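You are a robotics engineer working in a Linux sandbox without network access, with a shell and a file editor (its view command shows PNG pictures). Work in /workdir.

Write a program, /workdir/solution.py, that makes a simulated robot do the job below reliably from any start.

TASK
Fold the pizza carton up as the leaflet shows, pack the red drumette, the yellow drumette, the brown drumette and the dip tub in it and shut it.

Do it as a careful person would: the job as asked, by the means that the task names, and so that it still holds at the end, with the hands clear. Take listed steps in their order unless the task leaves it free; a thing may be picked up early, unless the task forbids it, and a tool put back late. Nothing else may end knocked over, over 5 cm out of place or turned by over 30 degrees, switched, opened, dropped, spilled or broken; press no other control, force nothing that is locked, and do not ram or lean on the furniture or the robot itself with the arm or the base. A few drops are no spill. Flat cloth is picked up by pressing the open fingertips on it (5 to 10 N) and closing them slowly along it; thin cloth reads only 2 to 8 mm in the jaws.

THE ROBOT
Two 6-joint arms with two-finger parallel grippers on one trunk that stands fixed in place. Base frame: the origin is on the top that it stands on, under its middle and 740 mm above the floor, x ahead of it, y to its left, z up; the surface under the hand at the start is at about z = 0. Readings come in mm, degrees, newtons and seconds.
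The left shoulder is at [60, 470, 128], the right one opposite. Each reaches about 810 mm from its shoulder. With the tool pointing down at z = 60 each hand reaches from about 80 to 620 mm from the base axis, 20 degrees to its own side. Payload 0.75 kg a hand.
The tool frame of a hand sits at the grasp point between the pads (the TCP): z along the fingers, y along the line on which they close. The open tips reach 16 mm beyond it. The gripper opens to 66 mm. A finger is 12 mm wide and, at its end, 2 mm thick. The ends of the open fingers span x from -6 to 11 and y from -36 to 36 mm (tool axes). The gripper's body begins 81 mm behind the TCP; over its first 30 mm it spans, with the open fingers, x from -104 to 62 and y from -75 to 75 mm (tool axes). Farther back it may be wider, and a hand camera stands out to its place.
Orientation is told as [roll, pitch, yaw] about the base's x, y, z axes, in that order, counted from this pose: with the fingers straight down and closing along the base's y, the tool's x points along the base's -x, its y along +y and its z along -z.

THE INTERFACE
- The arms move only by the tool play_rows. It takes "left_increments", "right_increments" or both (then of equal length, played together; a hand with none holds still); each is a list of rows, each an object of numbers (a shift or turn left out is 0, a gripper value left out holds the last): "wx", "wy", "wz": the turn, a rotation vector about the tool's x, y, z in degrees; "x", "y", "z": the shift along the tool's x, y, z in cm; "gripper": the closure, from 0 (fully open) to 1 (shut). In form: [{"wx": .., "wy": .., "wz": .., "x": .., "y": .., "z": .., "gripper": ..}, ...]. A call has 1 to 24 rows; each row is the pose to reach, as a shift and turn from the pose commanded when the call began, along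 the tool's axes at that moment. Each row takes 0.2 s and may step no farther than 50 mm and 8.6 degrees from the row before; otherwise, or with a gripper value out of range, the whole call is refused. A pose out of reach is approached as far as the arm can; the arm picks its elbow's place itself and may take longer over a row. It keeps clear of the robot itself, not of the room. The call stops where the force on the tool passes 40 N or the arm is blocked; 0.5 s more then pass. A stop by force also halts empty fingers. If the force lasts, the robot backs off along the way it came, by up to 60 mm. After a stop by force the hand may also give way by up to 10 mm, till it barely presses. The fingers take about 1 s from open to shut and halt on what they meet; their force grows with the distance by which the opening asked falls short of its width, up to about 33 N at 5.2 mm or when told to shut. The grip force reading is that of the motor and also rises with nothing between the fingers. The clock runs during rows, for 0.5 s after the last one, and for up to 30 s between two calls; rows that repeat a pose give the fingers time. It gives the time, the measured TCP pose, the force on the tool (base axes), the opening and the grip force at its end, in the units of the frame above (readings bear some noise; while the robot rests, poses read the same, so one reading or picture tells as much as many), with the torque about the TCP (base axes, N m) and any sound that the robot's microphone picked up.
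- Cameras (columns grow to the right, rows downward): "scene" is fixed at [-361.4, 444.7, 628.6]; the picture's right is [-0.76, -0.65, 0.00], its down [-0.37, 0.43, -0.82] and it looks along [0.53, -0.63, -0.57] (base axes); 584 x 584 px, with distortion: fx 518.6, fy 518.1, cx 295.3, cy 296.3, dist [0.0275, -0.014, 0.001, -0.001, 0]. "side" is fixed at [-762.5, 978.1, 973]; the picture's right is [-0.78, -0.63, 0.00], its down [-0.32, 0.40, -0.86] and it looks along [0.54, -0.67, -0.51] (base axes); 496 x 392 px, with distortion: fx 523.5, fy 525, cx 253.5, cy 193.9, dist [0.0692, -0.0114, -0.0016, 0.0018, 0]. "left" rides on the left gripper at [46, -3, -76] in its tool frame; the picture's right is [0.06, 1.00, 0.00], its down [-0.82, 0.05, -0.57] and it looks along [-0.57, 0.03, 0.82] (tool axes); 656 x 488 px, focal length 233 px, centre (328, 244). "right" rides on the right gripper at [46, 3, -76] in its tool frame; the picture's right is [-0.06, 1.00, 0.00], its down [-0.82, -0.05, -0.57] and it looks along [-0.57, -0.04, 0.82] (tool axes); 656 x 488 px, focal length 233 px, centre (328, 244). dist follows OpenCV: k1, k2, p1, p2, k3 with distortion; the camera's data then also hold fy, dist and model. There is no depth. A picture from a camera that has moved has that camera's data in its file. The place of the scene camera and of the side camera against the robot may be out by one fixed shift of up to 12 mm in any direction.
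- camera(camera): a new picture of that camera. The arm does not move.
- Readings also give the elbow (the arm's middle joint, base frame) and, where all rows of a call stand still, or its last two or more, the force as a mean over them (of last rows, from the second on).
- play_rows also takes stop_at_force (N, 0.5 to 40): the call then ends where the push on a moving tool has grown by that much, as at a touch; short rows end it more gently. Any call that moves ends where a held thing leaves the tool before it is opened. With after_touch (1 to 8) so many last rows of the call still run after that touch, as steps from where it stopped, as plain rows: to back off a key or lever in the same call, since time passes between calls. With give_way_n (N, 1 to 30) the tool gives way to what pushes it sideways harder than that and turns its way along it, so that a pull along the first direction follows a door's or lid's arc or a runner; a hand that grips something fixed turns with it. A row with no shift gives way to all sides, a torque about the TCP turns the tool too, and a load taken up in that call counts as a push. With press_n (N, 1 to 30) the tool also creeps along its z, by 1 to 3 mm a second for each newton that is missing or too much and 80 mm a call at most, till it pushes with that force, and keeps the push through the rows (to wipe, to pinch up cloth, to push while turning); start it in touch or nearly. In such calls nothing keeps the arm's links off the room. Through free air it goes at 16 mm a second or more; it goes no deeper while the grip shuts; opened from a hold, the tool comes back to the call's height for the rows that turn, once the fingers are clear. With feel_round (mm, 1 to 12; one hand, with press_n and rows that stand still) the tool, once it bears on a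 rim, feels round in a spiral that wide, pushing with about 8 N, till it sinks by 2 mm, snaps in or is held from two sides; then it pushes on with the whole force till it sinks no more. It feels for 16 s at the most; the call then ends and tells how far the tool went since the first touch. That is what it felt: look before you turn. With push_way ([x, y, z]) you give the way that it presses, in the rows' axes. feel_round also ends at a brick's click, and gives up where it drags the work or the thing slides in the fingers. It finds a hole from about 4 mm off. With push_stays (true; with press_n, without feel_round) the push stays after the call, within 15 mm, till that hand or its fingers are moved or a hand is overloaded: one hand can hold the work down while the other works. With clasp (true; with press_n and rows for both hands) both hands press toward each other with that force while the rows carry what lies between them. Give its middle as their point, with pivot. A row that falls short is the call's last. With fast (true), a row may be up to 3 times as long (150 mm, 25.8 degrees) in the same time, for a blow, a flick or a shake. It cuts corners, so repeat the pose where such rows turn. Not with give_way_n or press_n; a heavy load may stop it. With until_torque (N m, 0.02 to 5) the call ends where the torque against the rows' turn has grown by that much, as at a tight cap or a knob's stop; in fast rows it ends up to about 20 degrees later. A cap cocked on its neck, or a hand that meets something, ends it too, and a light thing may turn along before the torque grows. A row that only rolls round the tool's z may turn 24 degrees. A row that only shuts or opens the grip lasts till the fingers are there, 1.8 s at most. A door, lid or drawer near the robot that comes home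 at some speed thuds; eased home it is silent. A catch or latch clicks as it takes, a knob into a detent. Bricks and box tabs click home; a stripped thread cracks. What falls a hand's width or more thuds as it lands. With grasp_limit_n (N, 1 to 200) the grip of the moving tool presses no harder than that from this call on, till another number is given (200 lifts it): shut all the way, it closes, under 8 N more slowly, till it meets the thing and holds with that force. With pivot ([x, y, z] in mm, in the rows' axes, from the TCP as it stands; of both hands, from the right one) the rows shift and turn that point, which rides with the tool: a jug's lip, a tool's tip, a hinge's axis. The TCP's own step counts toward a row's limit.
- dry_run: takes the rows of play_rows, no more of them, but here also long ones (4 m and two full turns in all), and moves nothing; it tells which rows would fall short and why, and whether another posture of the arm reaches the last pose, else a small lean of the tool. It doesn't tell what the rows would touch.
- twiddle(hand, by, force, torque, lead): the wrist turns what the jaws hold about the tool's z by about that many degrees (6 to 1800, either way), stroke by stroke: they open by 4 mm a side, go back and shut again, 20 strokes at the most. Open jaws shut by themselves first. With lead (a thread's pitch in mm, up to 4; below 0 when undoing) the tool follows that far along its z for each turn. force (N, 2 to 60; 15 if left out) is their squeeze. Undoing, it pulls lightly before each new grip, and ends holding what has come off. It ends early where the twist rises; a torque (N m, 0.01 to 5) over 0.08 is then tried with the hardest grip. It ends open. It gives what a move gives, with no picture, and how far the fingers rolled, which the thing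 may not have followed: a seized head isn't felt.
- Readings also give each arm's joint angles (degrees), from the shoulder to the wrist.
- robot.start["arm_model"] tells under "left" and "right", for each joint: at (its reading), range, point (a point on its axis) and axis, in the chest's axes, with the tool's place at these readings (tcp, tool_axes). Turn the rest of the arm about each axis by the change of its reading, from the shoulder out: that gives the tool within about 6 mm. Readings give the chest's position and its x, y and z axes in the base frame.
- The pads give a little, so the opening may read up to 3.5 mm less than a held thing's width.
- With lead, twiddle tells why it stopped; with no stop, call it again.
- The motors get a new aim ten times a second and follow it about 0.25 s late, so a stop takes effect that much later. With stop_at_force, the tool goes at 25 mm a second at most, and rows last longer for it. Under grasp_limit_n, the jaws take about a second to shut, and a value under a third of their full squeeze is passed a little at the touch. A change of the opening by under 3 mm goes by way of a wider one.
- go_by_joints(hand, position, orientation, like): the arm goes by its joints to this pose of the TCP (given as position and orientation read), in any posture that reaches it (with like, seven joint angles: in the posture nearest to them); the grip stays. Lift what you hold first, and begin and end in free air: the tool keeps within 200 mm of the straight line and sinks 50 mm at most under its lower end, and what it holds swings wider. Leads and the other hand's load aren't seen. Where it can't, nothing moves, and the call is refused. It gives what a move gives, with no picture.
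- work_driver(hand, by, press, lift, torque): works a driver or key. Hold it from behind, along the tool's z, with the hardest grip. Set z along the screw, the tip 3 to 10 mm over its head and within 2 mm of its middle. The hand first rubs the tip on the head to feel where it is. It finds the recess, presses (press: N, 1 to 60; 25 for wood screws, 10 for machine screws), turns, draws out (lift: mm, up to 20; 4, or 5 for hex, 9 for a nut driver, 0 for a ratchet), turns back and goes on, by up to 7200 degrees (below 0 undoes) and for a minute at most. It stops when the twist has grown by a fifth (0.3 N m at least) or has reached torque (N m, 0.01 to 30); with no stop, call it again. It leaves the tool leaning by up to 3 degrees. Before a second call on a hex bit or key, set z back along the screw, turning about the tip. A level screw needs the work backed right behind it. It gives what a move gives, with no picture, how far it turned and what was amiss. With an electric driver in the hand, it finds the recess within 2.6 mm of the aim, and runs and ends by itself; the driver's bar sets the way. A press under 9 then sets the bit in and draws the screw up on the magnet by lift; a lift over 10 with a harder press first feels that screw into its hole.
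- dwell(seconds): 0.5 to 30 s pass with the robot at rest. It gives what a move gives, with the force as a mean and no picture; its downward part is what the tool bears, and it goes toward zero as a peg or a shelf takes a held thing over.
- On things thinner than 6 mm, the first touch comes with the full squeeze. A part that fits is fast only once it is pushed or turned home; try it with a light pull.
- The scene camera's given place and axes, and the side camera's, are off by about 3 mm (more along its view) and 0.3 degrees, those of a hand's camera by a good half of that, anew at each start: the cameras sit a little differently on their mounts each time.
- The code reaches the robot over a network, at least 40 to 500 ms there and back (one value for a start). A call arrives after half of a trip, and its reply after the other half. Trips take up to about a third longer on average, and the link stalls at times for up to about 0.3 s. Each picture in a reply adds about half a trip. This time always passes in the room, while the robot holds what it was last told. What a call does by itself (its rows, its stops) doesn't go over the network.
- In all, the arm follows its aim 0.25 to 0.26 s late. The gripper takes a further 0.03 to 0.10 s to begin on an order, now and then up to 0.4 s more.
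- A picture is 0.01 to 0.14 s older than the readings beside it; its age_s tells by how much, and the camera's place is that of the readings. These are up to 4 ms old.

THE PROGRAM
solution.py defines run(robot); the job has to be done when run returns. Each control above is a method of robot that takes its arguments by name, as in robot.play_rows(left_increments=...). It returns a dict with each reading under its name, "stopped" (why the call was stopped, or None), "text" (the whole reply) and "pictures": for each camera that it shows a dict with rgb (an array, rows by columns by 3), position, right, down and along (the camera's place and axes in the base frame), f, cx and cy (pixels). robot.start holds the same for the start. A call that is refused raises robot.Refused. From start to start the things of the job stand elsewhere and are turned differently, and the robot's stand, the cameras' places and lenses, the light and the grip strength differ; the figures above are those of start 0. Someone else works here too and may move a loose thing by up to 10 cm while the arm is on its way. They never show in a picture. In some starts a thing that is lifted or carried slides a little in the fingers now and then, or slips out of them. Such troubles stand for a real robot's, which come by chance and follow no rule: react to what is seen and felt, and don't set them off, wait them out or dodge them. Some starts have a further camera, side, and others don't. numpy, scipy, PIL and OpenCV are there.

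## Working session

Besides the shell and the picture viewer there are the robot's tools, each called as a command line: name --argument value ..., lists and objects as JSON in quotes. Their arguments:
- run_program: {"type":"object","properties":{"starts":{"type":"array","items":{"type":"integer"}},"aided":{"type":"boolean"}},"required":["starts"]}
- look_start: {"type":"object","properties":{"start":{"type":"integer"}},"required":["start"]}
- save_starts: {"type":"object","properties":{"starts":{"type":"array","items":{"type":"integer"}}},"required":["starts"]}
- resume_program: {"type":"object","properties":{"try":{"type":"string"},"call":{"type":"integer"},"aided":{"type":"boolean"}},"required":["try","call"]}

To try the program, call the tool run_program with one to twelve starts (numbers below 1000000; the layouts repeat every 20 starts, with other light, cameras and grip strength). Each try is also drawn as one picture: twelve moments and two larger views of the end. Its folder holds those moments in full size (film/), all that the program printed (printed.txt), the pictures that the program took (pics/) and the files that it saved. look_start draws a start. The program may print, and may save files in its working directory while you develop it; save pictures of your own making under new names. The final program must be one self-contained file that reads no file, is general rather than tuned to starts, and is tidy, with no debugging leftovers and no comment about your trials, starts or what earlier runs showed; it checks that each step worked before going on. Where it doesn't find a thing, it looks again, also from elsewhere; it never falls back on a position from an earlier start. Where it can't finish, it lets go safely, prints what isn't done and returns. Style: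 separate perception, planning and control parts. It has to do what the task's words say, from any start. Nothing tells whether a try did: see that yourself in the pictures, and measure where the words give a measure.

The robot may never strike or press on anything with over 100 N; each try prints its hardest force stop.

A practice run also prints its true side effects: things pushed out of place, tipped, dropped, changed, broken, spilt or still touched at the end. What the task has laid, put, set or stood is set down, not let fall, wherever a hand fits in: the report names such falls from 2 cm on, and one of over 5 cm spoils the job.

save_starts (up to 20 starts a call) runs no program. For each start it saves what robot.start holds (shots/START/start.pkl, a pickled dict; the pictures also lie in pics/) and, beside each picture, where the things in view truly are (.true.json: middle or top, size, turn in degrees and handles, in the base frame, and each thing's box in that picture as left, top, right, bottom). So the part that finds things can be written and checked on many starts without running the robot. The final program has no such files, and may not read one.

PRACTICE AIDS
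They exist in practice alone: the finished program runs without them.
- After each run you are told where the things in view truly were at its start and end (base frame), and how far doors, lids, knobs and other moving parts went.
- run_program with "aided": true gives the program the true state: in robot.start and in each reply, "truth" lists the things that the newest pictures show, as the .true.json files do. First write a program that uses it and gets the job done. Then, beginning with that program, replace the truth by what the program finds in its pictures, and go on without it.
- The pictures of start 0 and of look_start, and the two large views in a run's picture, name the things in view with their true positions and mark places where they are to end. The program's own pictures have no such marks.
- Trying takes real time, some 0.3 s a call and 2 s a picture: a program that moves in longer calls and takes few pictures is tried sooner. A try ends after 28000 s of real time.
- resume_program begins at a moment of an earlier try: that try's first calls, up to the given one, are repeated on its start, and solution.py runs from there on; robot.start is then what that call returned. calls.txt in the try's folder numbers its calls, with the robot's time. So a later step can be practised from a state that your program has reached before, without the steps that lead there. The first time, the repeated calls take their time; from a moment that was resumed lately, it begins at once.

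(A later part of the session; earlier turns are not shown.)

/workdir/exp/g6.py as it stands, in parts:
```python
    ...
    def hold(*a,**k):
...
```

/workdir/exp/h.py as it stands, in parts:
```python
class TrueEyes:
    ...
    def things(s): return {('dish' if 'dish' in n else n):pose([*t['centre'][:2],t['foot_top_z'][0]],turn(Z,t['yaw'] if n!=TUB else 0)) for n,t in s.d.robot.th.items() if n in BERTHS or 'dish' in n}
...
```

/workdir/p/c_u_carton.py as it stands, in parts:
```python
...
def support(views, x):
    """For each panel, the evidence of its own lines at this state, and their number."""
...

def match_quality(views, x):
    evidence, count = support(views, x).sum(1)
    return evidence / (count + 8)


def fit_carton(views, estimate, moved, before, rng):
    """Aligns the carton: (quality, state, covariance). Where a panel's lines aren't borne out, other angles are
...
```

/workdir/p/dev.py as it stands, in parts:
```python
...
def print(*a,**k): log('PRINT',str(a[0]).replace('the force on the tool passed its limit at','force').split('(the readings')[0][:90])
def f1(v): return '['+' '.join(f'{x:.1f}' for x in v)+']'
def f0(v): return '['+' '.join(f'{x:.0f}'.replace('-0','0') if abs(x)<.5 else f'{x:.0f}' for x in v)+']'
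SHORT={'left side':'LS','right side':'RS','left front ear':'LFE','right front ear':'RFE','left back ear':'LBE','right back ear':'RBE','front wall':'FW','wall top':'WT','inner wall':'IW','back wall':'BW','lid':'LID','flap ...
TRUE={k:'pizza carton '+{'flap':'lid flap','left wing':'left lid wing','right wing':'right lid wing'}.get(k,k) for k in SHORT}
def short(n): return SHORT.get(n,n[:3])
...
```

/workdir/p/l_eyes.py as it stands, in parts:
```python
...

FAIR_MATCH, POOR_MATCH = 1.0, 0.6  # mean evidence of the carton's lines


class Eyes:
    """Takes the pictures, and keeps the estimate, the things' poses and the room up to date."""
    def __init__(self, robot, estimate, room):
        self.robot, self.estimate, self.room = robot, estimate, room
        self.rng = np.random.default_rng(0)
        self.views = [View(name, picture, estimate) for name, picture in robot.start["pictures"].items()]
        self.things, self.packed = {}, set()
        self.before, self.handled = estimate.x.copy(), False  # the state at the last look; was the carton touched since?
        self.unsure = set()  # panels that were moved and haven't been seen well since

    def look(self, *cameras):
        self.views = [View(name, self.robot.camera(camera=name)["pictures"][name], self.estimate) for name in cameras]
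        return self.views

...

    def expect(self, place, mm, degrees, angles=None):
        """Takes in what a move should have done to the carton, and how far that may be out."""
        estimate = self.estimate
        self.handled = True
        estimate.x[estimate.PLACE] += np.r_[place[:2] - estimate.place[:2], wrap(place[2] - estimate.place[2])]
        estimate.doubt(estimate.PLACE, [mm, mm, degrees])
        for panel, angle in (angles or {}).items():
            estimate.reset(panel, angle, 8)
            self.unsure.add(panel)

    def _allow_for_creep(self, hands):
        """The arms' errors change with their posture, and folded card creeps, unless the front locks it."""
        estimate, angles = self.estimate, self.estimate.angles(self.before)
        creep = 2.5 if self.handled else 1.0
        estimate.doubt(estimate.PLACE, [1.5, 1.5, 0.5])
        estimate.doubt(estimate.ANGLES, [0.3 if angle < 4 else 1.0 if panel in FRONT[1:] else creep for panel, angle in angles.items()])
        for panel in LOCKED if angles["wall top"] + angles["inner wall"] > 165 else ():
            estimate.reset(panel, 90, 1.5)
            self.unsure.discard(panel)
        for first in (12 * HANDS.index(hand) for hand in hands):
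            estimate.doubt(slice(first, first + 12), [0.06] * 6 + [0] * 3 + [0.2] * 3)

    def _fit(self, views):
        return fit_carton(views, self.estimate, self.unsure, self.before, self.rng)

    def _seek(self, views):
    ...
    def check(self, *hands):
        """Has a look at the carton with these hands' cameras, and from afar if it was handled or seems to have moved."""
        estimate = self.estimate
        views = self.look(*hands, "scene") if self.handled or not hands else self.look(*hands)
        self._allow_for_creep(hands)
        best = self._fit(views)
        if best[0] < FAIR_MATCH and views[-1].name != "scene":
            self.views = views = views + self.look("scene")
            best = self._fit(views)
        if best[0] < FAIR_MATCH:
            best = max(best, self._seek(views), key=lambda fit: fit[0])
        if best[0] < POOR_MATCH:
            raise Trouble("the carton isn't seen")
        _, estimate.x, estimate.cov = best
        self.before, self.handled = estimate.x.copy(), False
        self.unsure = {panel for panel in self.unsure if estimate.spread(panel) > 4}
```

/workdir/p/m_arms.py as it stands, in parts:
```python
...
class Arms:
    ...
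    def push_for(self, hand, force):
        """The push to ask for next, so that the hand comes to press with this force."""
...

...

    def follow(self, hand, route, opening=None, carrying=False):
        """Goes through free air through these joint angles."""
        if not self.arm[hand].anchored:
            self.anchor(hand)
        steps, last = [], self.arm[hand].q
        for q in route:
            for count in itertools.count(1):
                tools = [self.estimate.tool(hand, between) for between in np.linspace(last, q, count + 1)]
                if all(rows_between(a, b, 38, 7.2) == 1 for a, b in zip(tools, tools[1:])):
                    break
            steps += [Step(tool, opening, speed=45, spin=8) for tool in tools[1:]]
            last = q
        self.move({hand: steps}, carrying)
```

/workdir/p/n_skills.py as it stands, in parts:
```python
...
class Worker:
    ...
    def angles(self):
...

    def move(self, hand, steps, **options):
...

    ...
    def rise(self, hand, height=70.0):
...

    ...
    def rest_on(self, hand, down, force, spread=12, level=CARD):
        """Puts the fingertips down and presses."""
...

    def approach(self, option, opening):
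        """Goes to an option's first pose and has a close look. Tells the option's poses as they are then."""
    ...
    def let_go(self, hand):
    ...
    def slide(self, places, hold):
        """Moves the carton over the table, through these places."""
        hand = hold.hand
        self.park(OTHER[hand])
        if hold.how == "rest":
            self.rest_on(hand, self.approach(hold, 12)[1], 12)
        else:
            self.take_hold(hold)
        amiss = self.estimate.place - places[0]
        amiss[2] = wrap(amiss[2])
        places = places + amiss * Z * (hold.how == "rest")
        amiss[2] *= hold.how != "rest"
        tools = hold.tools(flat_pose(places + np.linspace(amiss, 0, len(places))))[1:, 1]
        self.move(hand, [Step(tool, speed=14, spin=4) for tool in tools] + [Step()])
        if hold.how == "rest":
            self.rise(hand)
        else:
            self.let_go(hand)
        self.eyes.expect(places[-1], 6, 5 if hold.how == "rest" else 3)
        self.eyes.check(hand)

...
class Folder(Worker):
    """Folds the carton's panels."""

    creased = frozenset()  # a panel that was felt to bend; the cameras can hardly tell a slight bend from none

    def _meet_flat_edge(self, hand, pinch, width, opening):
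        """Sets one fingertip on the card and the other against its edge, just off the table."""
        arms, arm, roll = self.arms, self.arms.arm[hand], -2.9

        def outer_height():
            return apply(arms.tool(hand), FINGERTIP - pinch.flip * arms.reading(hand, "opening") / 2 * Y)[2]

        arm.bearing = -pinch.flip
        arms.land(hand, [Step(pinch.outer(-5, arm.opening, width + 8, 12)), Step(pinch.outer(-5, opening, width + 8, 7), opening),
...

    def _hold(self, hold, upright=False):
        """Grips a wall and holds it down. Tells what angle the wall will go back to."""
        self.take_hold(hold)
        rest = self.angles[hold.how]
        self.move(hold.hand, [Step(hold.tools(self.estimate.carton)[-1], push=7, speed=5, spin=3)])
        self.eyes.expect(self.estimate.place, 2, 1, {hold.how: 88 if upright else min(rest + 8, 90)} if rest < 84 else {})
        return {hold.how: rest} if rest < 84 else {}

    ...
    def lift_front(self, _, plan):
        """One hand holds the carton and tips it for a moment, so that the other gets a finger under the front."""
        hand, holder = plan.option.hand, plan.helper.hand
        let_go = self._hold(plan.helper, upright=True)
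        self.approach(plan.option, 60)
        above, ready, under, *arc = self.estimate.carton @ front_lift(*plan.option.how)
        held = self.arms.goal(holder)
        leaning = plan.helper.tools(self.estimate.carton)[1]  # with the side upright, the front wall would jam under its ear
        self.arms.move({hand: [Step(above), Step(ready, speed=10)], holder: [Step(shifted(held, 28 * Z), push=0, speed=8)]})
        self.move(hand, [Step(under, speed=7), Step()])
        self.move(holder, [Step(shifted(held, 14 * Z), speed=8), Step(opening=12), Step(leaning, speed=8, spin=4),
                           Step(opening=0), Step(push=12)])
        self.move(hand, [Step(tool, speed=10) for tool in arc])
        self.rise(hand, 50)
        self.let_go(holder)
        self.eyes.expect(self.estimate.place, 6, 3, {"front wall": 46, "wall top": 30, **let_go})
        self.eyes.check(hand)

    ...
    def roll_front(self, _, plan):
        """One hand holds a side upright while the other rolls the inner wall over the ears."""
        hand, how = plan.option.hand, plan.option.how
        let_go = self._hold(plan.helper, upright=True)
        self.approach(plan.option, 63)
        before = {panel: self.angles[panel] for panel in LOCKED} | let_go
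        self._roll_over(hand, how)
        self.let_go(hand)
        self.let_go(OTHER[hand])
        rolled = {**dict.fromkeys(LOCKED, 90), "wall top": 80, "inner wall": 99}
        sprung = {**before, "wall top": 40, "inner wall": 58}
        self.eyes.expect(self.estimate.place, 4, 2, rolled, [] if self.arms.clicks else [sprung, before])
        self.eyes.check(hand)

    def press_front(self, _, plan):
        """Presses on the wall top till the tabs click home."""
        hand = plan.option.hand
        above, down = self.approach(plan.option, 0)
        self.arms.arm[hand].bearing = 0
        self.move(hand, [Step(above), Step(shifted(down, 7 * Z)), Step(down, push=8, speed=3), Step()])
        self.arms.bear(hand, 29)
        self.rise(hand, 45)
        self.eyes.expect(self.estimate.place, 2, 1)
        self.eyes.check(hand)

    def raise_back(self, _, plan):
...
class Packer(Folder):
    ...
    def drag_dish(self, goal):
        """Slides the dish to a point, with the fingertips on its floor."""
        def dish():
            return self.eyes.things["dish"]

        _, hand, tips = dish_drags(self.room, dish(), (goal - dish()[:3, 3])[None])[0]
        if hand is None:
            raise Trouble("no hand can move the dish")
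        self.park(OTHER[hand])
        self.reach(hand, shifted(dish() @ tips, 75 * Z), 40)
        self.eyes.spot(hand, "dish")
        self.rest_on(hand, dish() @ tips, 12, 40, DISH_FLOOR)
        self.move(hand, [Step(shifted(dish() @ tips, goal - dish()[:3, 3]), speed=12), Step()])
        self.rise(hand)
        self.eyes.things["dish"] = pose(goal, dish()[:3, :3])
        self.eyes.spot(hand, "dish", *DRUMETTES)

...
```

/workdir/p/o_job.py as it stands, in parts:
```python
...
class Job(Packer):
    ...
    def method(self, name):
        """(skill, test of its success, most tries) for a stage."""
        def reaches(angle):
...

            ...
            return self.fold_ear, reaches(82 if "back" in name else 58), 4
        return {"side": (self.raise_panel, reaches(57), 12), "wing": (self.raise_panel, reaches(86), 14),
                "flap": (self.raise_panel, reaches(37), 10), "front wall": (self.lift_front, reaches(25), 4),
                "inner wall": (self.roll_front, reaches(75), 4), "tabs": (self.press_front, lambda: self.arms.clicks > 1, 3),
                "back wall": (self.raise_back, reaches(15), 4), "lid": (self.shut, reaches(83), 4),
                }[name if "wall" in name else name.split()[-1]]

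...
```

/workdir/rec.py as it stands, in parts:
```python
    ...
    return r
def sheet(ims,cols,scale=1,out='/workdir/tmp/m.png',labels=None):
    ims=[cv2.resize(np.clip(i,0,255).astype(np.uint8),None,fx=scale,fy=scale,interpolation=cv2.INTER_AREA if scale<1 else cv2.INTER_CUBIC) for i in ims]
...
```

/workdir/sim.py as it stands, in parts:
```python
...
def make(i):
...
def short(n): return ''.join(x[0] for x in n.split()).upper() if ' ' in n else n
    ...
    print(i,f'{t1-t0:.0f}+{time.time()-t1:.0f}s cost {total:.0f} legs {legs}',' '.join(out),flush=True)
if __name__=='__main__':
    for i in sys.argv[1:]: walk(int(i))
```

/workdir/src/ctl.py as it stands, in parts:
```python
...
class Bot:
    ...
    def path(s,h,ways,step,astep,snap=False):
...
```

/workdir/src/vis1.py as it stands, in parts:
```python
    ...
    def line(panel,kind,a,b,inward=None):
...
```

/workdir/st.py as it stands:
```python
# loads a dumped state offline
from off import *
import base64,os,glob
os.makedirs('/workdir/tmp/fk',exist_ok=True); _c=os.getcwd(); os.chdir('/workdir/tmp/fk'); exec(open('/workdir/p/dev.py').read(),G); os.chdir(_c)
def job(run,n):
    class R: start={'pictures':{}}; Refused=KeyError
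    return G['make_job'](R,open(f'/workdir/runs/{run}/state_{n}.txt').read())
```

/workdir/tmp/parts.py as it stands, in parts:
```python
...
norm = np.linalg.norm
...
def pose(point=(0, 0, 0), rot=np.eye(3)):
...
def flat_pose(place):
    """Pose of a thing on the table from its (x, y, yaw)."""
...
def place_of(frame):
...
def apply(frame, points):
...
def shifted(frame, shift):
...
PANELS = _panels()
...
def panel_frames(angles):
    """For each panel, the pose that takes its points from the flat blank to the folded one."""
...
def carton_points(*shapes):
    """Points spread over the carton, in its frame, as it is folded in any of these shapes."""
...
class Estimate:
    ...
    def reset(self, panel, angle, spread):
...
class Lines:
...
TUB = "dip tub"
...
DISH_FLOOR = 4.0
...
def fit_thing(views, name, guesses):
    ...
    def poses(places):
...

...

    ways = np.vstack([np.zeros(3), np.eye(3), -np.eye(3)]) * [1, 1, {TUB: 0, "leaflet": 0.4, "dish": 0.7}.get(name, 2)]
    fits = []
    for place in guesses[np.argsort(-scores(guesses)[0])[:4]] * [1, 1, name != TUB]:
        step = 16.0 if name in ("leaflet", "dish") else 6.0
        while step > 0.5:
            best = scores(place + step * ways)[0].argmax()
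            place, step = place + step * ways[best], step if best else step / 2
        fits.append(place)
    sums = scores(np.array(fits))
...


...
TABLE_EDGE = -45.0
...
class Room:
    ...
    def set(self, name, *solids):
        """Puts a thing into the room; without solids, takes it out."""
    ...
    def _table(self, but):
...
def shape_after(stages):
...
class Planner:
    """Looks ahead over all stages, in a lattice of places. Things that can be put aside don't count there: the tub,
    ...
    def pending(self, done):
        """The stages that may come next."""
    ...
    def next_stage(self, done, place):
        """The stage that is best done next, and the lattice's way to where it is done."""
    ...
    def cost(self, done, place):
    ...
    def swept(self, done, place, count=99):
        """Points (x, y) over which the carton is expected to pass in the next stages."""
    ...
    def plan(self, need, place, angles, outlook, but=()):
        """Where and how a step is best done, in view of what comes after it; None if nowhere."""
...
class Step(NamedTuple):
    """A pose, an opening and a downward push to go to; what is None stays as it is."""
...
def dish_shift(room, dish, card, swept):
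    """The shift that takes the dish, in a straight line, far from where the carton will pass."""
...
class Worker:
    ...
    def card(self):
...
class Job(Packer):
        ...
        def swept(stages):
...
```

```bash
cd /workdir && for d in runs/086_start4[59]; do cat $d/log.txt | cut -c1-2600; echo; done; grep -o "done .*cpu [0-9]*" runs/086_start*/log.txt; grep -n "LOCKED\s*=\|^FRONT\|^SIDES\|FRONT_EARS =" p/*.py
```

```text
lea[4 -4 0] dip[4 -4 0] red[4 -3 2] yel[1 -2 -6] bro dis; 21 dip[-6 -1 0]; 23 dip[-8 -2 0]; 30 dip[-4 -5 0]; r[-1,-20]; 45 RS11; 57 RS25; 69 RS37; 79 RS71; >[135 -190 145]; r[1,20]; 103 LS14; 115 LS29; 127 LS40; 138 LS68; >[135 -175 140]; l[45,0]LS; PRINT right front ear: stopped in row 14 (right hand): force 46 N ; 160 RFE26; l[-45,0]LS; 174 RFE74; >[120 -175 160]; l[-45,20]RS; 195 LFE69; l[-1,42,58]RS 0.69; 203 RS90; 212 FW50 WT21 RS70; >[135 -160 205]; l[-1,-1]RS; 228 RS87 RFE78(85); 237 FW87 WT87? IW105? RFE90? LS90 LFE89 26s; 241 IW90; rNone; ! 246 click, click; r[0,0]FW; 255 FW94; 265 RBE83; r[-90,0]FW; 280 LBE85; >[210 -145 185]; r[1,25]; >[225 -145 180]; r[1,25]; PRINT left wing: stopped in row 3 (right hand): force 45 N ; 382 LW12; 394 LW26; >[240 -145 175]; r[1,25]; 414 LW40; 425 LW66; 438 LW93; >[255 -130 180]; r[1,0] 0.62; 474 FL11; 490 FL27; 507 FL40; >[255 -100 180]; r[1,-25]; 530 RW11; r[-1,0]; 546 RW26; 558 RW39; 568 FL48(40) RW69; 570 FL48(40); 582 FL48(40) RW94; >[285 -115 175]; r[1,50]res; 598 FL40; 605 BW29; r[0] 0.44; 608 red[2 -6 0]; 610 red[1 -6 0]; 618 red; l[0] 0.44; 622 yel; 624 yel; 632 yel[-1 -6 -0]; 634 bro[3 -6 -0]; 636 bro[3 -7 -2]; 644 bro; 646 dip; 648 dip; 656 dip; >[255 -115 180]; r[40,180,25,130]; 677 BW92 LID57 FL61(52); 686 LID91 FL88?; done ['LID'] 688 2742s cpu 288; 

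lea[11 2 1] dip[-9 -1 0] red[1 8 -18] yel[-14 3 30] bro[-5 -10 -2] dis[-5 -8 0]; 21 dip; 23 dip[-5 -2 0]; 30 dip[-5 2 0]; r[1,20] 0.44; 45 LS9; 58 LS28; >[150 65 177]; 69 surprise[-42 -99 7]; r[1,-50] 0.56; 81 LS37; >[135 50 183]; 91 surprise[-21 -45 0] 31s; >[135 65 183]; 99 surprise[-6 -24 -1]; l[-1,50]; 108 LS68; >[210 110 120]; l[1,20]; 129 RS11; 141 RS28; 153 RS39; 162 RS69; l[-90,0]LS; 175 RFE74; >[210 125 105]; 178 LS62(68); 183 LS60(68); l[90,20]LS 0.45; 197 LFE74; l[1,42,58]LS; 206 LS90; 215 FW47 WT22(15) LS62(68); >[210 140 50]; r[-1,-1]RS; 232 RS86 RFE73(87) LS69; 241 FW89 WT80? IW100? RFE90? LS89 LFE90? 36s; 245 WT90 IW90; lNone; ! 248 click, click; l[-90,0]LS; 268 RBE85; >[210 125 5]; l[-90,0]FW; 291 LBE85; l[-1,-25]; 310 RW12; 323 RW23; >[240 125 5]; l[-1,0]; 345 RW36; 356 RW69; l[-1,-25]; 372 RW92; >[270 125 0]; l[-1,0]; 416 FL10; 431 FL24; 447 FL35; 460 FL45; l[1,0] 0.62; 479 FL43(50) LW7?; 494 FL44(50) LW25; 496 FL44(50); 508 FL42(50) LW39; 510 FL42(50); 520 FL42(50) LW67; 522 FL42(50); 535 FL42(50) LW95; >[285 110 0]; l[-1,-50]res; 558 BW27; r[0]; 561 red; 563 red; 571 red[-4 -3 2]; 573 yel; 575 yel; 577 yel; 586 yel; 588 bro; 590 bro; 599 bro; l[0]; 603 dip[-5 3 0]; 605 dip[-5 3 0]; 613 dip; l[-40,0,25,50]; 617 FL51; 627 BW94 LID52(59) FL51(60); 636 BW99(88) LID95 FL47(87)? RBE83(89); done ['LID'] 639 2936s cpu 377; 

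runs/086_start42/log.txt:done ['IW'] 250 2109s cpu 541
runs/086_start45/log.txt:done ['LID'] 688 2742s cpu 288
runs/086_start46/log.txt:done ['LS'] 159 1163s cpu 184
runs/086_start47/log.txt:done [] 241 1644s cpu 303
runs/086_start48/log.txt:done ['IW'] 334 2591s cpu 631
runs/086_start49/log.txt:done ['LID'] 639 2936s cpu 377
runs/086_start50/log.txt:done ['IW'] 268 2199s cpu 490
p/b_model.py:147:SIDES = ("right side", "left side")
p/b_model.py:148:FRONT = ("front wall", "wall top", "inner wall")
p/b_model.py:149:FRONT_EARS = ("right front ear", "left front ear")
p/b_model.py:150:LOCKED = (*SIDES, *FRONT, *FRONT_EARS)  # once the inner wall is rolled over
```

```bash
cd /workdir && python3 - <<'E'
import re
def sub(f,a,b,n=1):
    s=open(f).read(); assert s.count(a)>=1,(f,a); open(f,'w').write(s.replace(a,b,n))
f='p/l_eyes.py'
sub(f,'''        self.unsure = set()  # panels that were moved and haven't been seen well since
''','''        self.unsure = set()  # panels that were moved and haven't been seen well since
        self.shapes = []  # the rival outcomes of the last move, if it has several
        self.locked = False  # the tabs hold the front and the sides square
''')
sub(f,'''    def expect(self, place, mm, degrees, angles=None):
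        """Takes in what a move should have done to the carton, and how far that may be out."""
        estimate = self.estimate
        self.handled = True
''','''    def expect(self, place, mm, degrees, angles=None, otherwise=()):
        """Takes in what a move should have done to the carton, how far that may be out, and how else it may have ended."""
        estimate = self.estimate
        self.handled, self.shapes = True, [angles, *otherwise] if otherwise else []
''')
sub(f,'''LOCKED if angles["wall top"] + angles["inner wall"] > 165 else ():''','''LOCKED if self.locked else ():''')
sub(f,'''        return fit_carton(views, self.estimate, self.unsure, self.before, self.rng)
''','''        fits = []
        for shape in self.shapes or [{}]:
            for panel, angle in shape.items():
                self.estimate.reset(panel, angle, 8)
            fits.append(fit_carton(views, self.estimate, self.unsure, self.before, self.rng))
        return max(fits, key=lambda fit: fit[0])
''')
sub(f,'''        if best[0] < FAIR_MATCH and views[-1].name != "scene":
            self.views = views = views + self.look("scene")
            best = self._fit(views)
        if best[0] < FAIR_MATCH:
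''','''        if not is_convincing(views, best[1]) and views[-1].name != "scene":
            self.views = views = views + self.look("scene")
            best = self._fit(views)
        if not is_convincing(views, best[1]):
''')
sub(f,'''FAIR_MATCH, POOR_MATCH = 1.0, 0.6  # mean evidence of the carton's lines


''','''
''')
sub(f,"best[0] < POOR_MATCH","best[0] < 0.6")
f='p/c_u_carton.py'
sub(f,'''def match_quality(views, x):
    evidence, count = support(views, x).sum(1)
    return evidence / (count + 8)
''','''def match_quality(views, x, credit=0):
    """The mean evidence of the carton's lines; with few lines it is low, unless they get some credit."""
    evidence, count = support(views, x).sum(1)
    return (evidence + credit) / (count + 8)


def is_convincing(views, x):
    """The carton's parallel lines also match when it is taken to lie a panel's width aside, but not in every picture."""
    return match_quality(views, x) > 1.0 and all(match_quality([view], x, 12) > 1.14 for view in views)
''')
f='p/m_arms.py'
sub(f,'''    def follow(self''','''    def drag(self, hand, tools, force):
        """Keeps pressing with about this force while the hand goes through these poses."""
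        for some in np.array_split(tools, len(tools) // 3 + 1):
            self.move({hand: [Step(tool, push=self.push_for(hand, force), speed=14, spin=4) for tool in some]})

    def follow(self''')
f='p/n_skills.py'
sub(f,'''        self.move(hand, [Step(tool, speed=14, spin=4) for tool in tools] + [Step()])
        if hold.how == "rest":
            self.rise(hand)
        else:
            self.let_go(hand)
''','''        if hold.how == "rest":
            self.arms.drag(hand, tools, 16)
            self.rise(hand)
        else:
            self.move(hand, [Step(tool, speed=14, spin=4) for tool in tools] + [Step()])
            self.let_go(hand)
''')
sub(f,'''self.rest_on(hand, self.approach(hold, 12)[1], 12)''','''self.rest_on(hand, self.approach(hold, 12)[1], 15)''')
sub(f,'''        self.move(hand, [Step(shifted(dish() @ tips, goal - dish()[:3, 3]), speed=12), Step()])
''','''        way = goal - dish()[:3, 3]
        self.arms.drag(hand, pose(np.linspace(0, way, int(norm(way) / 12) + 2)) @ dish() @ tips, 16)
''')
sub(f,'''self.rest_on(hand, dish() @ tips, 12, 40, DISH_FLOOR)''','''self.rest_on(hand, dish() @ tips, 15, 40, DISH_FLOOR)''')
sub(f,'''    def _hold(self, hold, upright=False):''','''    def _hold(self, hold, upright=False, force=7):''')
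sub(f,'''[-1], push=7, speed=5, spin=3)])''','''[-1], push=force, speed=5, spin=3)])''')
sub(f,'''        let_go = self._hold(plan.helper, upright=True)
        self.approach(plan.option, 63)''','''        let_go = self._hold(plan.helper, upright=True, force=14)
        self.approach(plan.option, 63)''')
sub(f,'''        self.eyes.expect(self.estimate.place, 4, 2, rolled, [] if self.arms.clicks else [sprung, before])
        self.eyes.check(hand)
''','''        self.eyes.locked = self.arms.clicks > 0
        self.eyes.expect(self.estimate.place, 4, 2, rolled, [] if self.eyes.locked else [sprung, before])
        self.eyes.check(hand)
''')
sub(f,'''        self.rise(hand, 45)
        self.eyes.expect(self.estimate.place, 2, 1)
''','''        self.rise(hand, 45)
        self.presses, self.eyes.locked = self.presses + 1, self.arms.clicks > 0
        self.eyes.expect(self.estimate.place, 2, 1)
''')
sub(f,'''the cameras can hardly tell a slight bend from none
''','''the cameras can hardly tell a slight bend from none
    presses = 0  # how often the wall top was pressed down
''')
f='p/o_job.py'
sub(f,'''        return {"side"''','''        if name == "tabs":
            return self.press_front, lambda: self.presses > 0 and self.arms.clicks > 1, 3
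        return {"side"''')
sub(f,'''reaches(75), 4), "tabs": (self.press_front, lambda: self.arms.clicks > 1, 3),
                "back wall": (self.raise_back, reaches(15), 4), "lid": (self.shut, reaches(83), 4),
                }[name''','''reaches(75), 4), "back wall": (self.raise_back, reaches(15), 4),
                "lid": (self.shut, reaches(83), 4)}[name''')
E
grep -h -o "! [0-9]* [a-z, ]*" runs/08*/log.txt | sed 's/! [0-9]* //' | sort | uniq -c; cat tmp/fake.py | head -50; cat off.py dv.py | head -60
```

```text
      1 
      6 click, click
      2 row 
# dry run against a robot that does nothing: catches coding slips up to the first touch
import sys,runpy,os; sys.path.insert(0,'/workdir'); import dv
i=int(sys.argv[1]); st=dv.start(i); st['truth']=list(dv.truth(i).values())
class R:
    start=st; Refused=RuntimeError; n=0
    def __getattr__(s,k):
        def f(**a):
            R.n+=1
            if R.n>int(sys.argv[2]): raise RuntimeError('enough')
            return {**st,'stopped':None}
        return f
os.makedirs('/workdir/tmp/fk',exist_ok=True); os.chdir('/workdir/tmp/fk'); runpy.run_path('/workdir/solution.py')['run'](R()); print(open('log.txt').read()[-1500:])
import json,pickle,numpy as np,glob
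def _load():
    src=''.join(open(f).read() for f in sorted(glob.glob('/workdir/p/[a-z]_*.py')))
    open('/workdir/tmp/parts.py','w').write(src)
    g={}; exec(compile(src,'/workdir/tmp/parts.py','exec'),g); return g
G=_load(); globals().update({k:v for k,v in G.items() if not k.startswith('__')})
f0=lambda v:'['+' '.join(f'{x:.0f}' for x in v)+']'
f1=lambda v:'['+' '.join(f'{x:.1f}' for x in v)+']'
import json,pickle,glob,numpy as np,cv2
def truth(i):
    th={}
    for f in glob.glob(f'/workdir/shots/{i}/pics/*.true.json'):
        for t in json.load(open(f))['things']: th[t['name']]=t
    return th
def start(i): return pickle.load(open(f'/workdir/shots/{i}/start.pkl','rb'))
def loadpic(f):
    p=json.load(open(f[:-4]+'.json')); p={k:(np.array(v) if isinstance(v,list) else v) for k,v in p.items()}
    p['rgb']=cv2.imread(f)[:,:,::-1].copy(); return p
def proj(p,P):
    P=np.asarray(P,float); d=P-p['position']
    z=d@p['along']; x=d@p['right']/z; y=d@p['down']/z
    if 'dist' in p:
        k1,k2,p1,p2,k3=p['dist']; r2=x*x+y*y; k=1+k1*r2+k2*r2*r2+k3*r2**3
        x,y=x*k+2*p1*x*y+p2*(r2+2*x*x), y*k+p1*(r2+2*y*y)+2*p2*x*y
    return np.stack([p['f']*x+p['cx'],p.get('fy',p['f'])*y+p['cy']],-1)
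def rect(p,c,yaw,xr,yr,s,z=3):
    xs=np.arange(xr[0],xr[1],1/s); ys=np.arange(yr[1],yr[0],-1/s)
    X,Y=np.meshgrid(xs,ys); a=np.radians(yaw)
    P=np.stack([c[0]+X*np.cos(a)-Y*np.sin(a),c[1]+X*np.sin(a)+Y*np.cos(a),0*X+z],-1)
    uv=proj(p,P).astype(np.float32)
    return cv2.remap(p['rgb'],uv[...,0],uv[...,1],cv2.INTER_CUBIC)
def save(f,im): cv2.imwrite(f,np.ascontiguousarray(im[:,:,::-1]))
```

```bash
cd /workdir && cat runs/086_start46/log.txt | cut -c1-1200; echo; cat runs/086_start48/log.txt | cut -c1-2500; echo; cat > tmp/lay.py <<'E'
import sys; sys.path.insert(0,'/workdir')
from sim import *
def top(P,place,angles,extra=()):
    s=0.62; im=np.full((int(700*s),int(1150*s),3),255,np.uint8)
    px=lambda p:(int((600-p[1])*s),int((600-p[0])*s))
    t=P.room._table(())[4]
    xs,ys=np.nonzero(t<=0)
    for x,y in zip(xs,ys): cv2.circle(im,px((P.room.LOW[0]+5*x,P.room.LOW[1]+5*y)),2,(120,120,120),-1)
    for n,fr in panel_frames(angles).items():
        o=apply(flat_pose(place)@fr,np.pad(PANELS[n]['outline'],((0,0),(0,1))))
        cv2.polylines(im,[np.array([px(p) for p in o])],True,(0,90,200),1)
    tb=P.things.get(TUB)
    if tb is not None: cv2.circle(im,px(tb[:2,3]),int(27*s),(200,0,0),2)
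    cv2.line(im,px((TABLE_EDGE,600)),px((TABLE_EDGE,-600)),(0,0,0))
    return im
if __name__=='__main__':
    ims=[]
    for i in map(int,sys.argv[1:]):
        P,place=make(i); im=top(P,place,shape_after([])); cv2.putText(im,str(i),(10,25),0,.8,(0,0,0),2); ims.append(im)
    while len(ims)%2: ims.append(ims[0]*0)
    cv2.imwrite('/workdir/tmp/m.png',np.vstack([np.hstack(ims[i:i+2]) for i in range(0,len(ims),2)]))
E
OMP_NUM_THREADS=1 python3 tmp/lay.py 6 8 19 15 18 13
```

```text
lea dip red[-6 5 8] yel[18 21 74] bro dis; 21 dip; 23 dip; 30 dip; r[1,20] 0.44; r[1,-20] 0.50; 61 LS11; 74 LS29; 89 LS40; 99 LS69; >[105 -205 185] 0.36; r[-1,50] 0.30; 120 RS11; r[-1,20] 0.31; 132 RS28; 141 LS63(69); >[120 -205 185] 0.62; PRINT right side: no hand can move the carton; 143 LS62(69); PRINT right side: no hand can move the carton; 145 LS62(69); PRINT right side: no hand can move the carton; 147 LS63(69); PRINT right side: no hand can move the carton; 149 LS63(69); PRINT right side: no hand can move the carton; PRINT right side: no hand can move the carton; 153 LS62(69); PRINT right side: no hand can move the carton; 155 LS62(69); PRINT right side: no hand can move the carton; 157 LS61(69); PRINT right side: no hand can move the carton; 159 LS62(69); END right side: no success in 12 tries; done ['LS'] 159 1163s cpu 184; 

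! 9 row 17 (row 17: the arm would meet the robot's body; short by 3.0 mm a; lea[6 1 0] dip red yel bro dis[5 2 1]; 25 dip; 27 dip; 34 dip; 36 dis; PRINT moving the dish: the left hand can't reach; 40 dis; 49 dis[8 -30 1]; 52 dis; 59 dis; >[60 -145 177]; PRINT left side: stopped in row 9 (right hand): force 43 N ; >[150 -190 177]; 81 surprise[-107 -77 0]; >[75 -175 177]; 90 surprise[-8 -21 -1]; r[1,20]; 119 LS24; 131 LS37; 140 LS69; >[195 -100 170]; r[-1,20]; 161 RS10; 175 RS26; 187 RS37; 196 RS70; l[45,20]RS; 204 RS77; 209 RS70 RFE76; l[-45,20]RS; 218 RS77; 223 RS70 LFE66; l[-1,-42,58]RS; 231 RS90; 240 FW54 WT19 RS70; >[195 -115 140]; l[1,1]LS 0.44; 256 LS85 LFE71(87); PRINT inner wall: stopped in row 1 (left hand): force 49 N ; 270 WT21(28)? LS69; 278 WT34? IW-5(1)?; >[195 -115 140]; 281 IW-5(1)?; 286 WT36(28)? IW-7(1)?; l[1,1]LS 0.56; 288 IW-7(1)?; 293 WT37(28)? IW-11(1)? LS88 LFE70(88); 302 FW68 WT81? IW102? RS84 RFE85? LFE90? 36s; 307 FW91(51) WT90 IW130 RS89(72) RFE96(80) LS89(75) LFE81 q0.9 41s; rNone; 310 FW87(51) IW89 RS90(72) RFE90(80) LS74 LFE93(76) q0.9 33s; 314 FW90(48) RS90(70) RFE90(76) LS90(72) LFE90(73) q0.8; 317 FW89(48) IW123 RS71 RFE89(76) LS89(72) LFE82(73); 321 FW85(43) LS89(72) 41s; 324 FW80(43) RS89(70) RFE91(78) LS69 LFE72 q1.0 42s; 334 FW92(37) WT99 IW90 RS90(70) RFE92(78) LS89(70) LFE89(68) q0.8 29s; END tabs: no success in 3 tries; done ['IW'] 334 2591s cpu 631; 
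```

View /workdir/tmp/m.png

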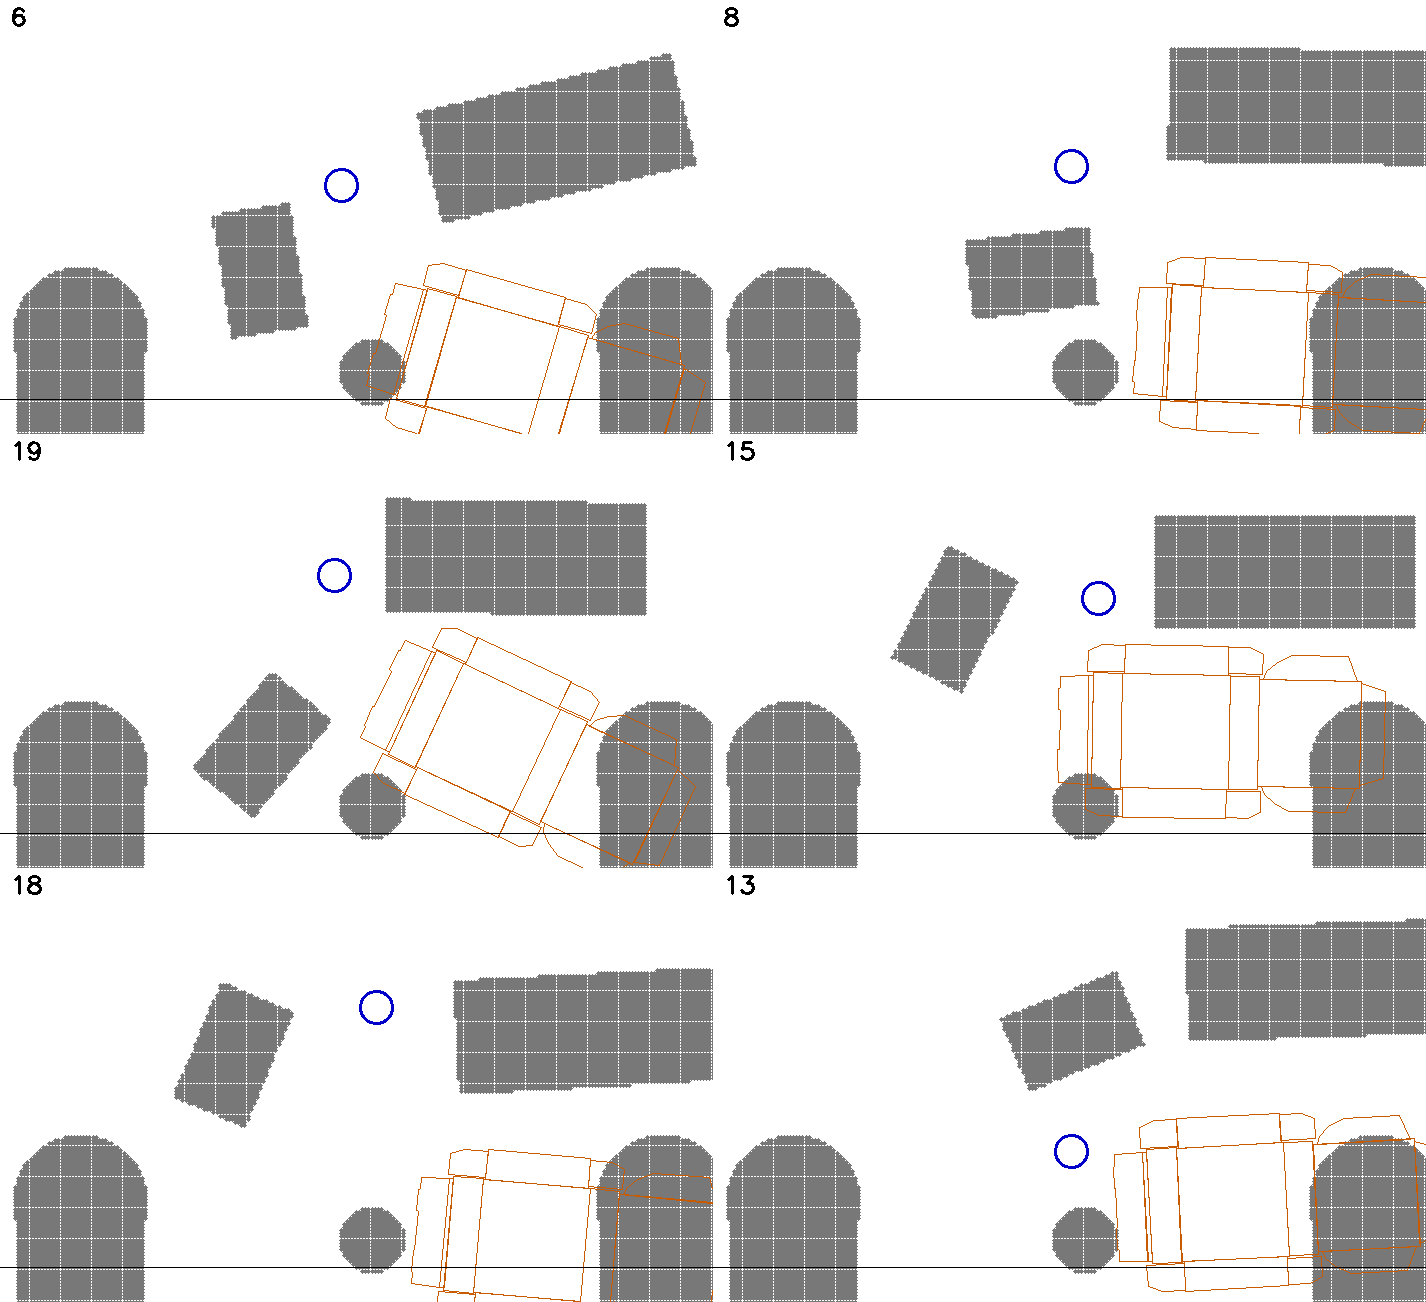

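```bash
cd /workdir && ls runs/086_start46/state_* | head -8; cat > tmp/mr.py <<'E'
import sys; sys.path.insert(0,'/workdir')
from sim import *
for i in map(int,sys.argv[1:]):
    P,place=make(i); t0=time.time()
    R=Planner(P.room,P.groups,without_dish=True)
    done=[]; pl=place; o=[]
    while R.pending(done):
        st,way=R.next_stage(done,pl); c0=R.cost(done,pl); done.append(st); pl=way[-1]; o.append(f'{short(st.name)}{f0(pl)}{c0-R.cost(done,pl):.0f}')
    print(i,f0(place),R.cost([],place),*o,f'{time.time()-t0:.0f}s',flush=True)
    th=P.th['oblong dish']; dish=flat_pose([*th['centre'][:2],th['yaw']])
    print(' shift',dish_shift(P.room,dish,apply(flat_pose(place),carton_points(shape_after([]))),R.swept([],place)))
E
OMP_NUM_THREADS=1 python3 tmp/mr.py 6 8 > tmp/a.txt & OMP_NUM_THREADS=1 python3 tmp/mr.py 19 15 18; wait; cat tmp/a.txt
```

```text
runs/086_start46/state_101.txt
runs/086_start46/state_106.txt
runs/086_start46/state_108.txt
runs/086_start46/state_120.txt
runs/086_start46/state_122.txt
runs/086_start46/state_13.txt
runs/086_start46/state_132.txt
runs/086_start46/state_134.txt
19 [110 -187 155] 701.9757 LS[105 -190 155]8 RS[195 95 130]143 RFE[195 95 130]1 LFE[195 95 130]1 FW[195 95 130]26 IW[210 95 110]38 tabs[210 95 110]1 RBE[210 95 110]1 LBE[210 95 110]1 RW[210 95 5]96 flap[210 95 350]14 LW[315 110 350]37 BW[315 110 350]184 RD[345 110 355]20 YD[345 110 355]1 BD[345 110 355]1 DT[345 110 355]1 lid[330 95 355]129 62s
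 shift [400. 425.   0.]
15 [120 -146 179] 620.6512 LS[120 80 180]89 RS[240 80 140]80 RFE[240 80 140]1 LFE[240 80 140]1 FW[240 80 110]53 IW[240 80 110]16 tabs[240 80 110]1 RBE[240 80 110]1 LBE[240 80 110]1 RW[240 80 65]42 LW[240 80 50]14 flap[240 80 50]1 BW[225 35 55]199 RD[225 5 45]48 YD[225 5 45]1 BD[225 5 45]1 DT[225 5 45]1 lid[210 -10 30]72 85s
 shift [125. 200.   0.]
18 [-1 -258 175] 655.72034 LS[15 -175 175]35 RS[180 170 235]215 RFE[180 170 235]1 LFE[180 170 235]1 FW[180 140 255]57 IW[180 140 255]1 tabs[180 140 255]1 RBE[180 140 255]1 LBE[180 140 255]1 RW[180 140 285]28 LW[180 140 285]1 flap[180 140 285]1 BW[180 -10 295]225 RD[195 -10 290]10 YD[195 -10 290]1 BD[195 -10 290]1 DT[195 -10 290]19 lid[180 -10 295]57 90s
 shift [  0. 325.   0.]
6 [9 -194 164] 1014.6185 LS[15 -160 165]17 RS[180 170 250]255 RFE[225 170 280]42 LFE[225 170 280]1 FW[225 125 280]39 IW[225 125 295]14 tabs[225 125 295]1 RBE[225 125 295]1 LBE[225 125 295]1 RW[225 125 295]1 LW[225 125 295]1 flap[225 125 295]1 BW[180 -10 295]225 RD[405 80 280]175 YD[405 80 280]1 BD[405 80 280]1 DT[405 80 280]19 lid[195 -10 290]220 71s
 shift [225. 350.   0.]
8 [41 -270 177] 720.1216 LS[150 -265 175]39 RS[270 65 140]174 RFE[270 65 140]1 LFE[270 65 140]1 FW[285 65 120]48 IW[285 65 30]82 tabs[285 65 30]1 RBE[285 65 30]1 LBE[285 65 30]1 RW[285 65 30]1 LW[285 65 30]1 flap[330 65 15]28 BW[330 65 0]244 RD[375 65 0]27 YD[375 65 0]1 BD[390 110 10]28 DT[390 110 10]1 lid[390 110 10]41 113s
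 shift [400. 500.   0.]
```

```bash
cd /workdir && ls runs/086_start46/state_* | sed 's/.*_//' | sort -n | tr '\n' ' '; cat > tmp/mr2.py <<'E'
import sys; sys.path.insert(0,'/workdir')
from st import *
w=job('086_start46',int(sys.argv[1])); place=w.estimate.place; print(f0(place),{n:f0(place_of(t)) for n,t in w.eyes.things.items()})
print(w.planner.cost([],place))
R=Planner(w.room,w.planner.groups,without_dish=True); print(R.cost([],place))
done=[]; pl=place; o=[]
while R.pending(done):
    st,way=R.next_stage(done,pl); c0=R.cost(done,pl); done.append(st); pl=way[-1]; o.append(f'{st.name}{f0(pl)}{c0-R.cost(done,pl):.0f}')
print(*o)
print(dish_shift(w.room,w.eyes.things['dish'],w.card(),R.swept([],place)))
E
OMP_NUM_THREADS=1 python3 tmp/mr2.py 31 2>&1 | tail -5 ; OMP_NUM_THREADS=1 python3 tmp/mr2.py 13 2>&1 | tail -5
```

```text
5.txt 7.txt 9.txt 13.txt 15.txt 17.txt 19.txt 33.txt 42.txt 44.txt 61.txt 63.txt 74.txt 76.txt 89.txt 91.txt 99.txt 101.txt 106.txt 108.txt 120.txt 122.txt 132.txt 134.txt 141.txt 143.txt 145.txt 147.txt 149.txt 151.txt 153.txt 155.txt 157.txt 159.txt     w=job('086_start46',int(sys.argv[1])); place=w.estimate.place; print(f0(place),{n:f0(place_of(t)) for n,t in w.eyes.things.items()})
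  File "/workdir/st.py", line 7, in job
    return G['make_job'](R,open(f'/workdir/runs/{run}/state_{n}.txt').read())
                           ~~~~^^^^^^^^^^^^^^^^^^^^^^^^^^^^^^^^^^^^^^
FileNotFoundError: [Errno 2] No such file or directory: '/workdir/runs/086_start46/state_31.txt'
[8 -191 164] {'leaflet': '[382 -290 -74]', 'dip tub': '[296 58 0]', 'red drumette': '[106 167 104]', 'yellow drumette': '[169 175 -85]', 'brown drumette': '[217 190 106]', 'dish': '[156 185 102]'}
8010.102
896.9774
left side[45 -175 165]21 right side[225 95 135]170 right front ear[225 95 135]1 left front ear[225 95 135]1 front wall[225 95 135]26 inner wall[315 95 0]150 tabs[315 95 0]1 right back ear[315 95 0]1 left back ear[315 95 0]1 right wing[315 95 0]1 left wing[330 95 340]24 flap[330 95 340]1 back wall[330 65 315]239 red drumette[420 110 285]81 yellow drumette[420 110 285]1 brown drumette[420 110 285]1 dip tub[420 110 285]1 lid[210 5 290]177
[300. 450.   0.]
```

```bash
cd /workdir && OMP_NUM_THREADS=1 python3 tmp/mr2.py 19 2>&1 | tail -5 & cd /workdir;  OMP_NUM_THREADS=1 python3 tmp/mr2.py 33 2>&1 | tail -5; wait; sed -n 20,34p runs/086_start46/calls.txt | cut -c1-100
```

```text
[8 -192 164] {'leaflet': '[371 -297 -77]', 'dip tub': '[276 426 0]', 'red drumette': '[96 175 104]', 'yellow drumette': '[182 200 -9]', 'brown drumette': '[226 185 104]', 'dish': '[165 183 -81]'}
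10423.578
1009.21844
left side[15 -160 165]17 right side[180 170 250]267 right front ear[225 170 280]42 left front ear[225 170 280]1 front wall[225 125 280]39 inner wall[225 125 295]14 tabs[225 125 295]1 right back ear[225 125 295]1 left back ear[225 125 295]1 right wing[225 125 295]1 left wing[225 125 295]1 flap[225 125 295]1 back wall[180 -10 295]225 red drumette[420 65 285]159 yellow drumette[420 65 285]1 brown drumette[420 110 285]14 dip tub[420 110 285]1 lid[195 -10 290]222
[0. 0. 0.]
[8 -191 164] {'leaflet': '[371 -297 -77]', 'dip tub': '[302 53 0]', 'red drumette': '[96 175 104]', 'yellow drumette': '[182 200 -9]', 'brown drumette': '[226 185 104]', 'dish': '[165 183 -81]'}
10423.578
1009.21844
left side[15 -160 165]17 right side[180 170 250]267 right front ear[225 170 280]42 left front ear[225 170 280]1 front wall[225 125 280]39 inner wall[225 125 295]14 tabs[225 125 295]1 right back ear[225 125 295]1 left back ear[225 125 295]1 right wing[225 125 295]1 left wing[225 125 295]1 flap[225 125 295]1 back wall[180 -10 295]225 red drumette[420 65 285]159 yellow drumette[420 65 285]1 brown drumette[420 110 285]14 dip tub[420 110 285]1 lid[195 -10 290]222
[225. 350.   0.]
20 94.7 s play_rows
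21 95.2 s camera
22 97.5 s play_rows
23 97.9 s camera
24 101.0 s play_rows
25 103.2 s play_rows
26 105.3 s play_rows
27 108.9 s play_rows
28 112.1 s play_rows
29 115.1 s play_rows
30 115.4 s camera
31 147.4 s play_rows
32 151.8 s play_rows
33 152.2 s camera
34 155.7 s play_rows
```

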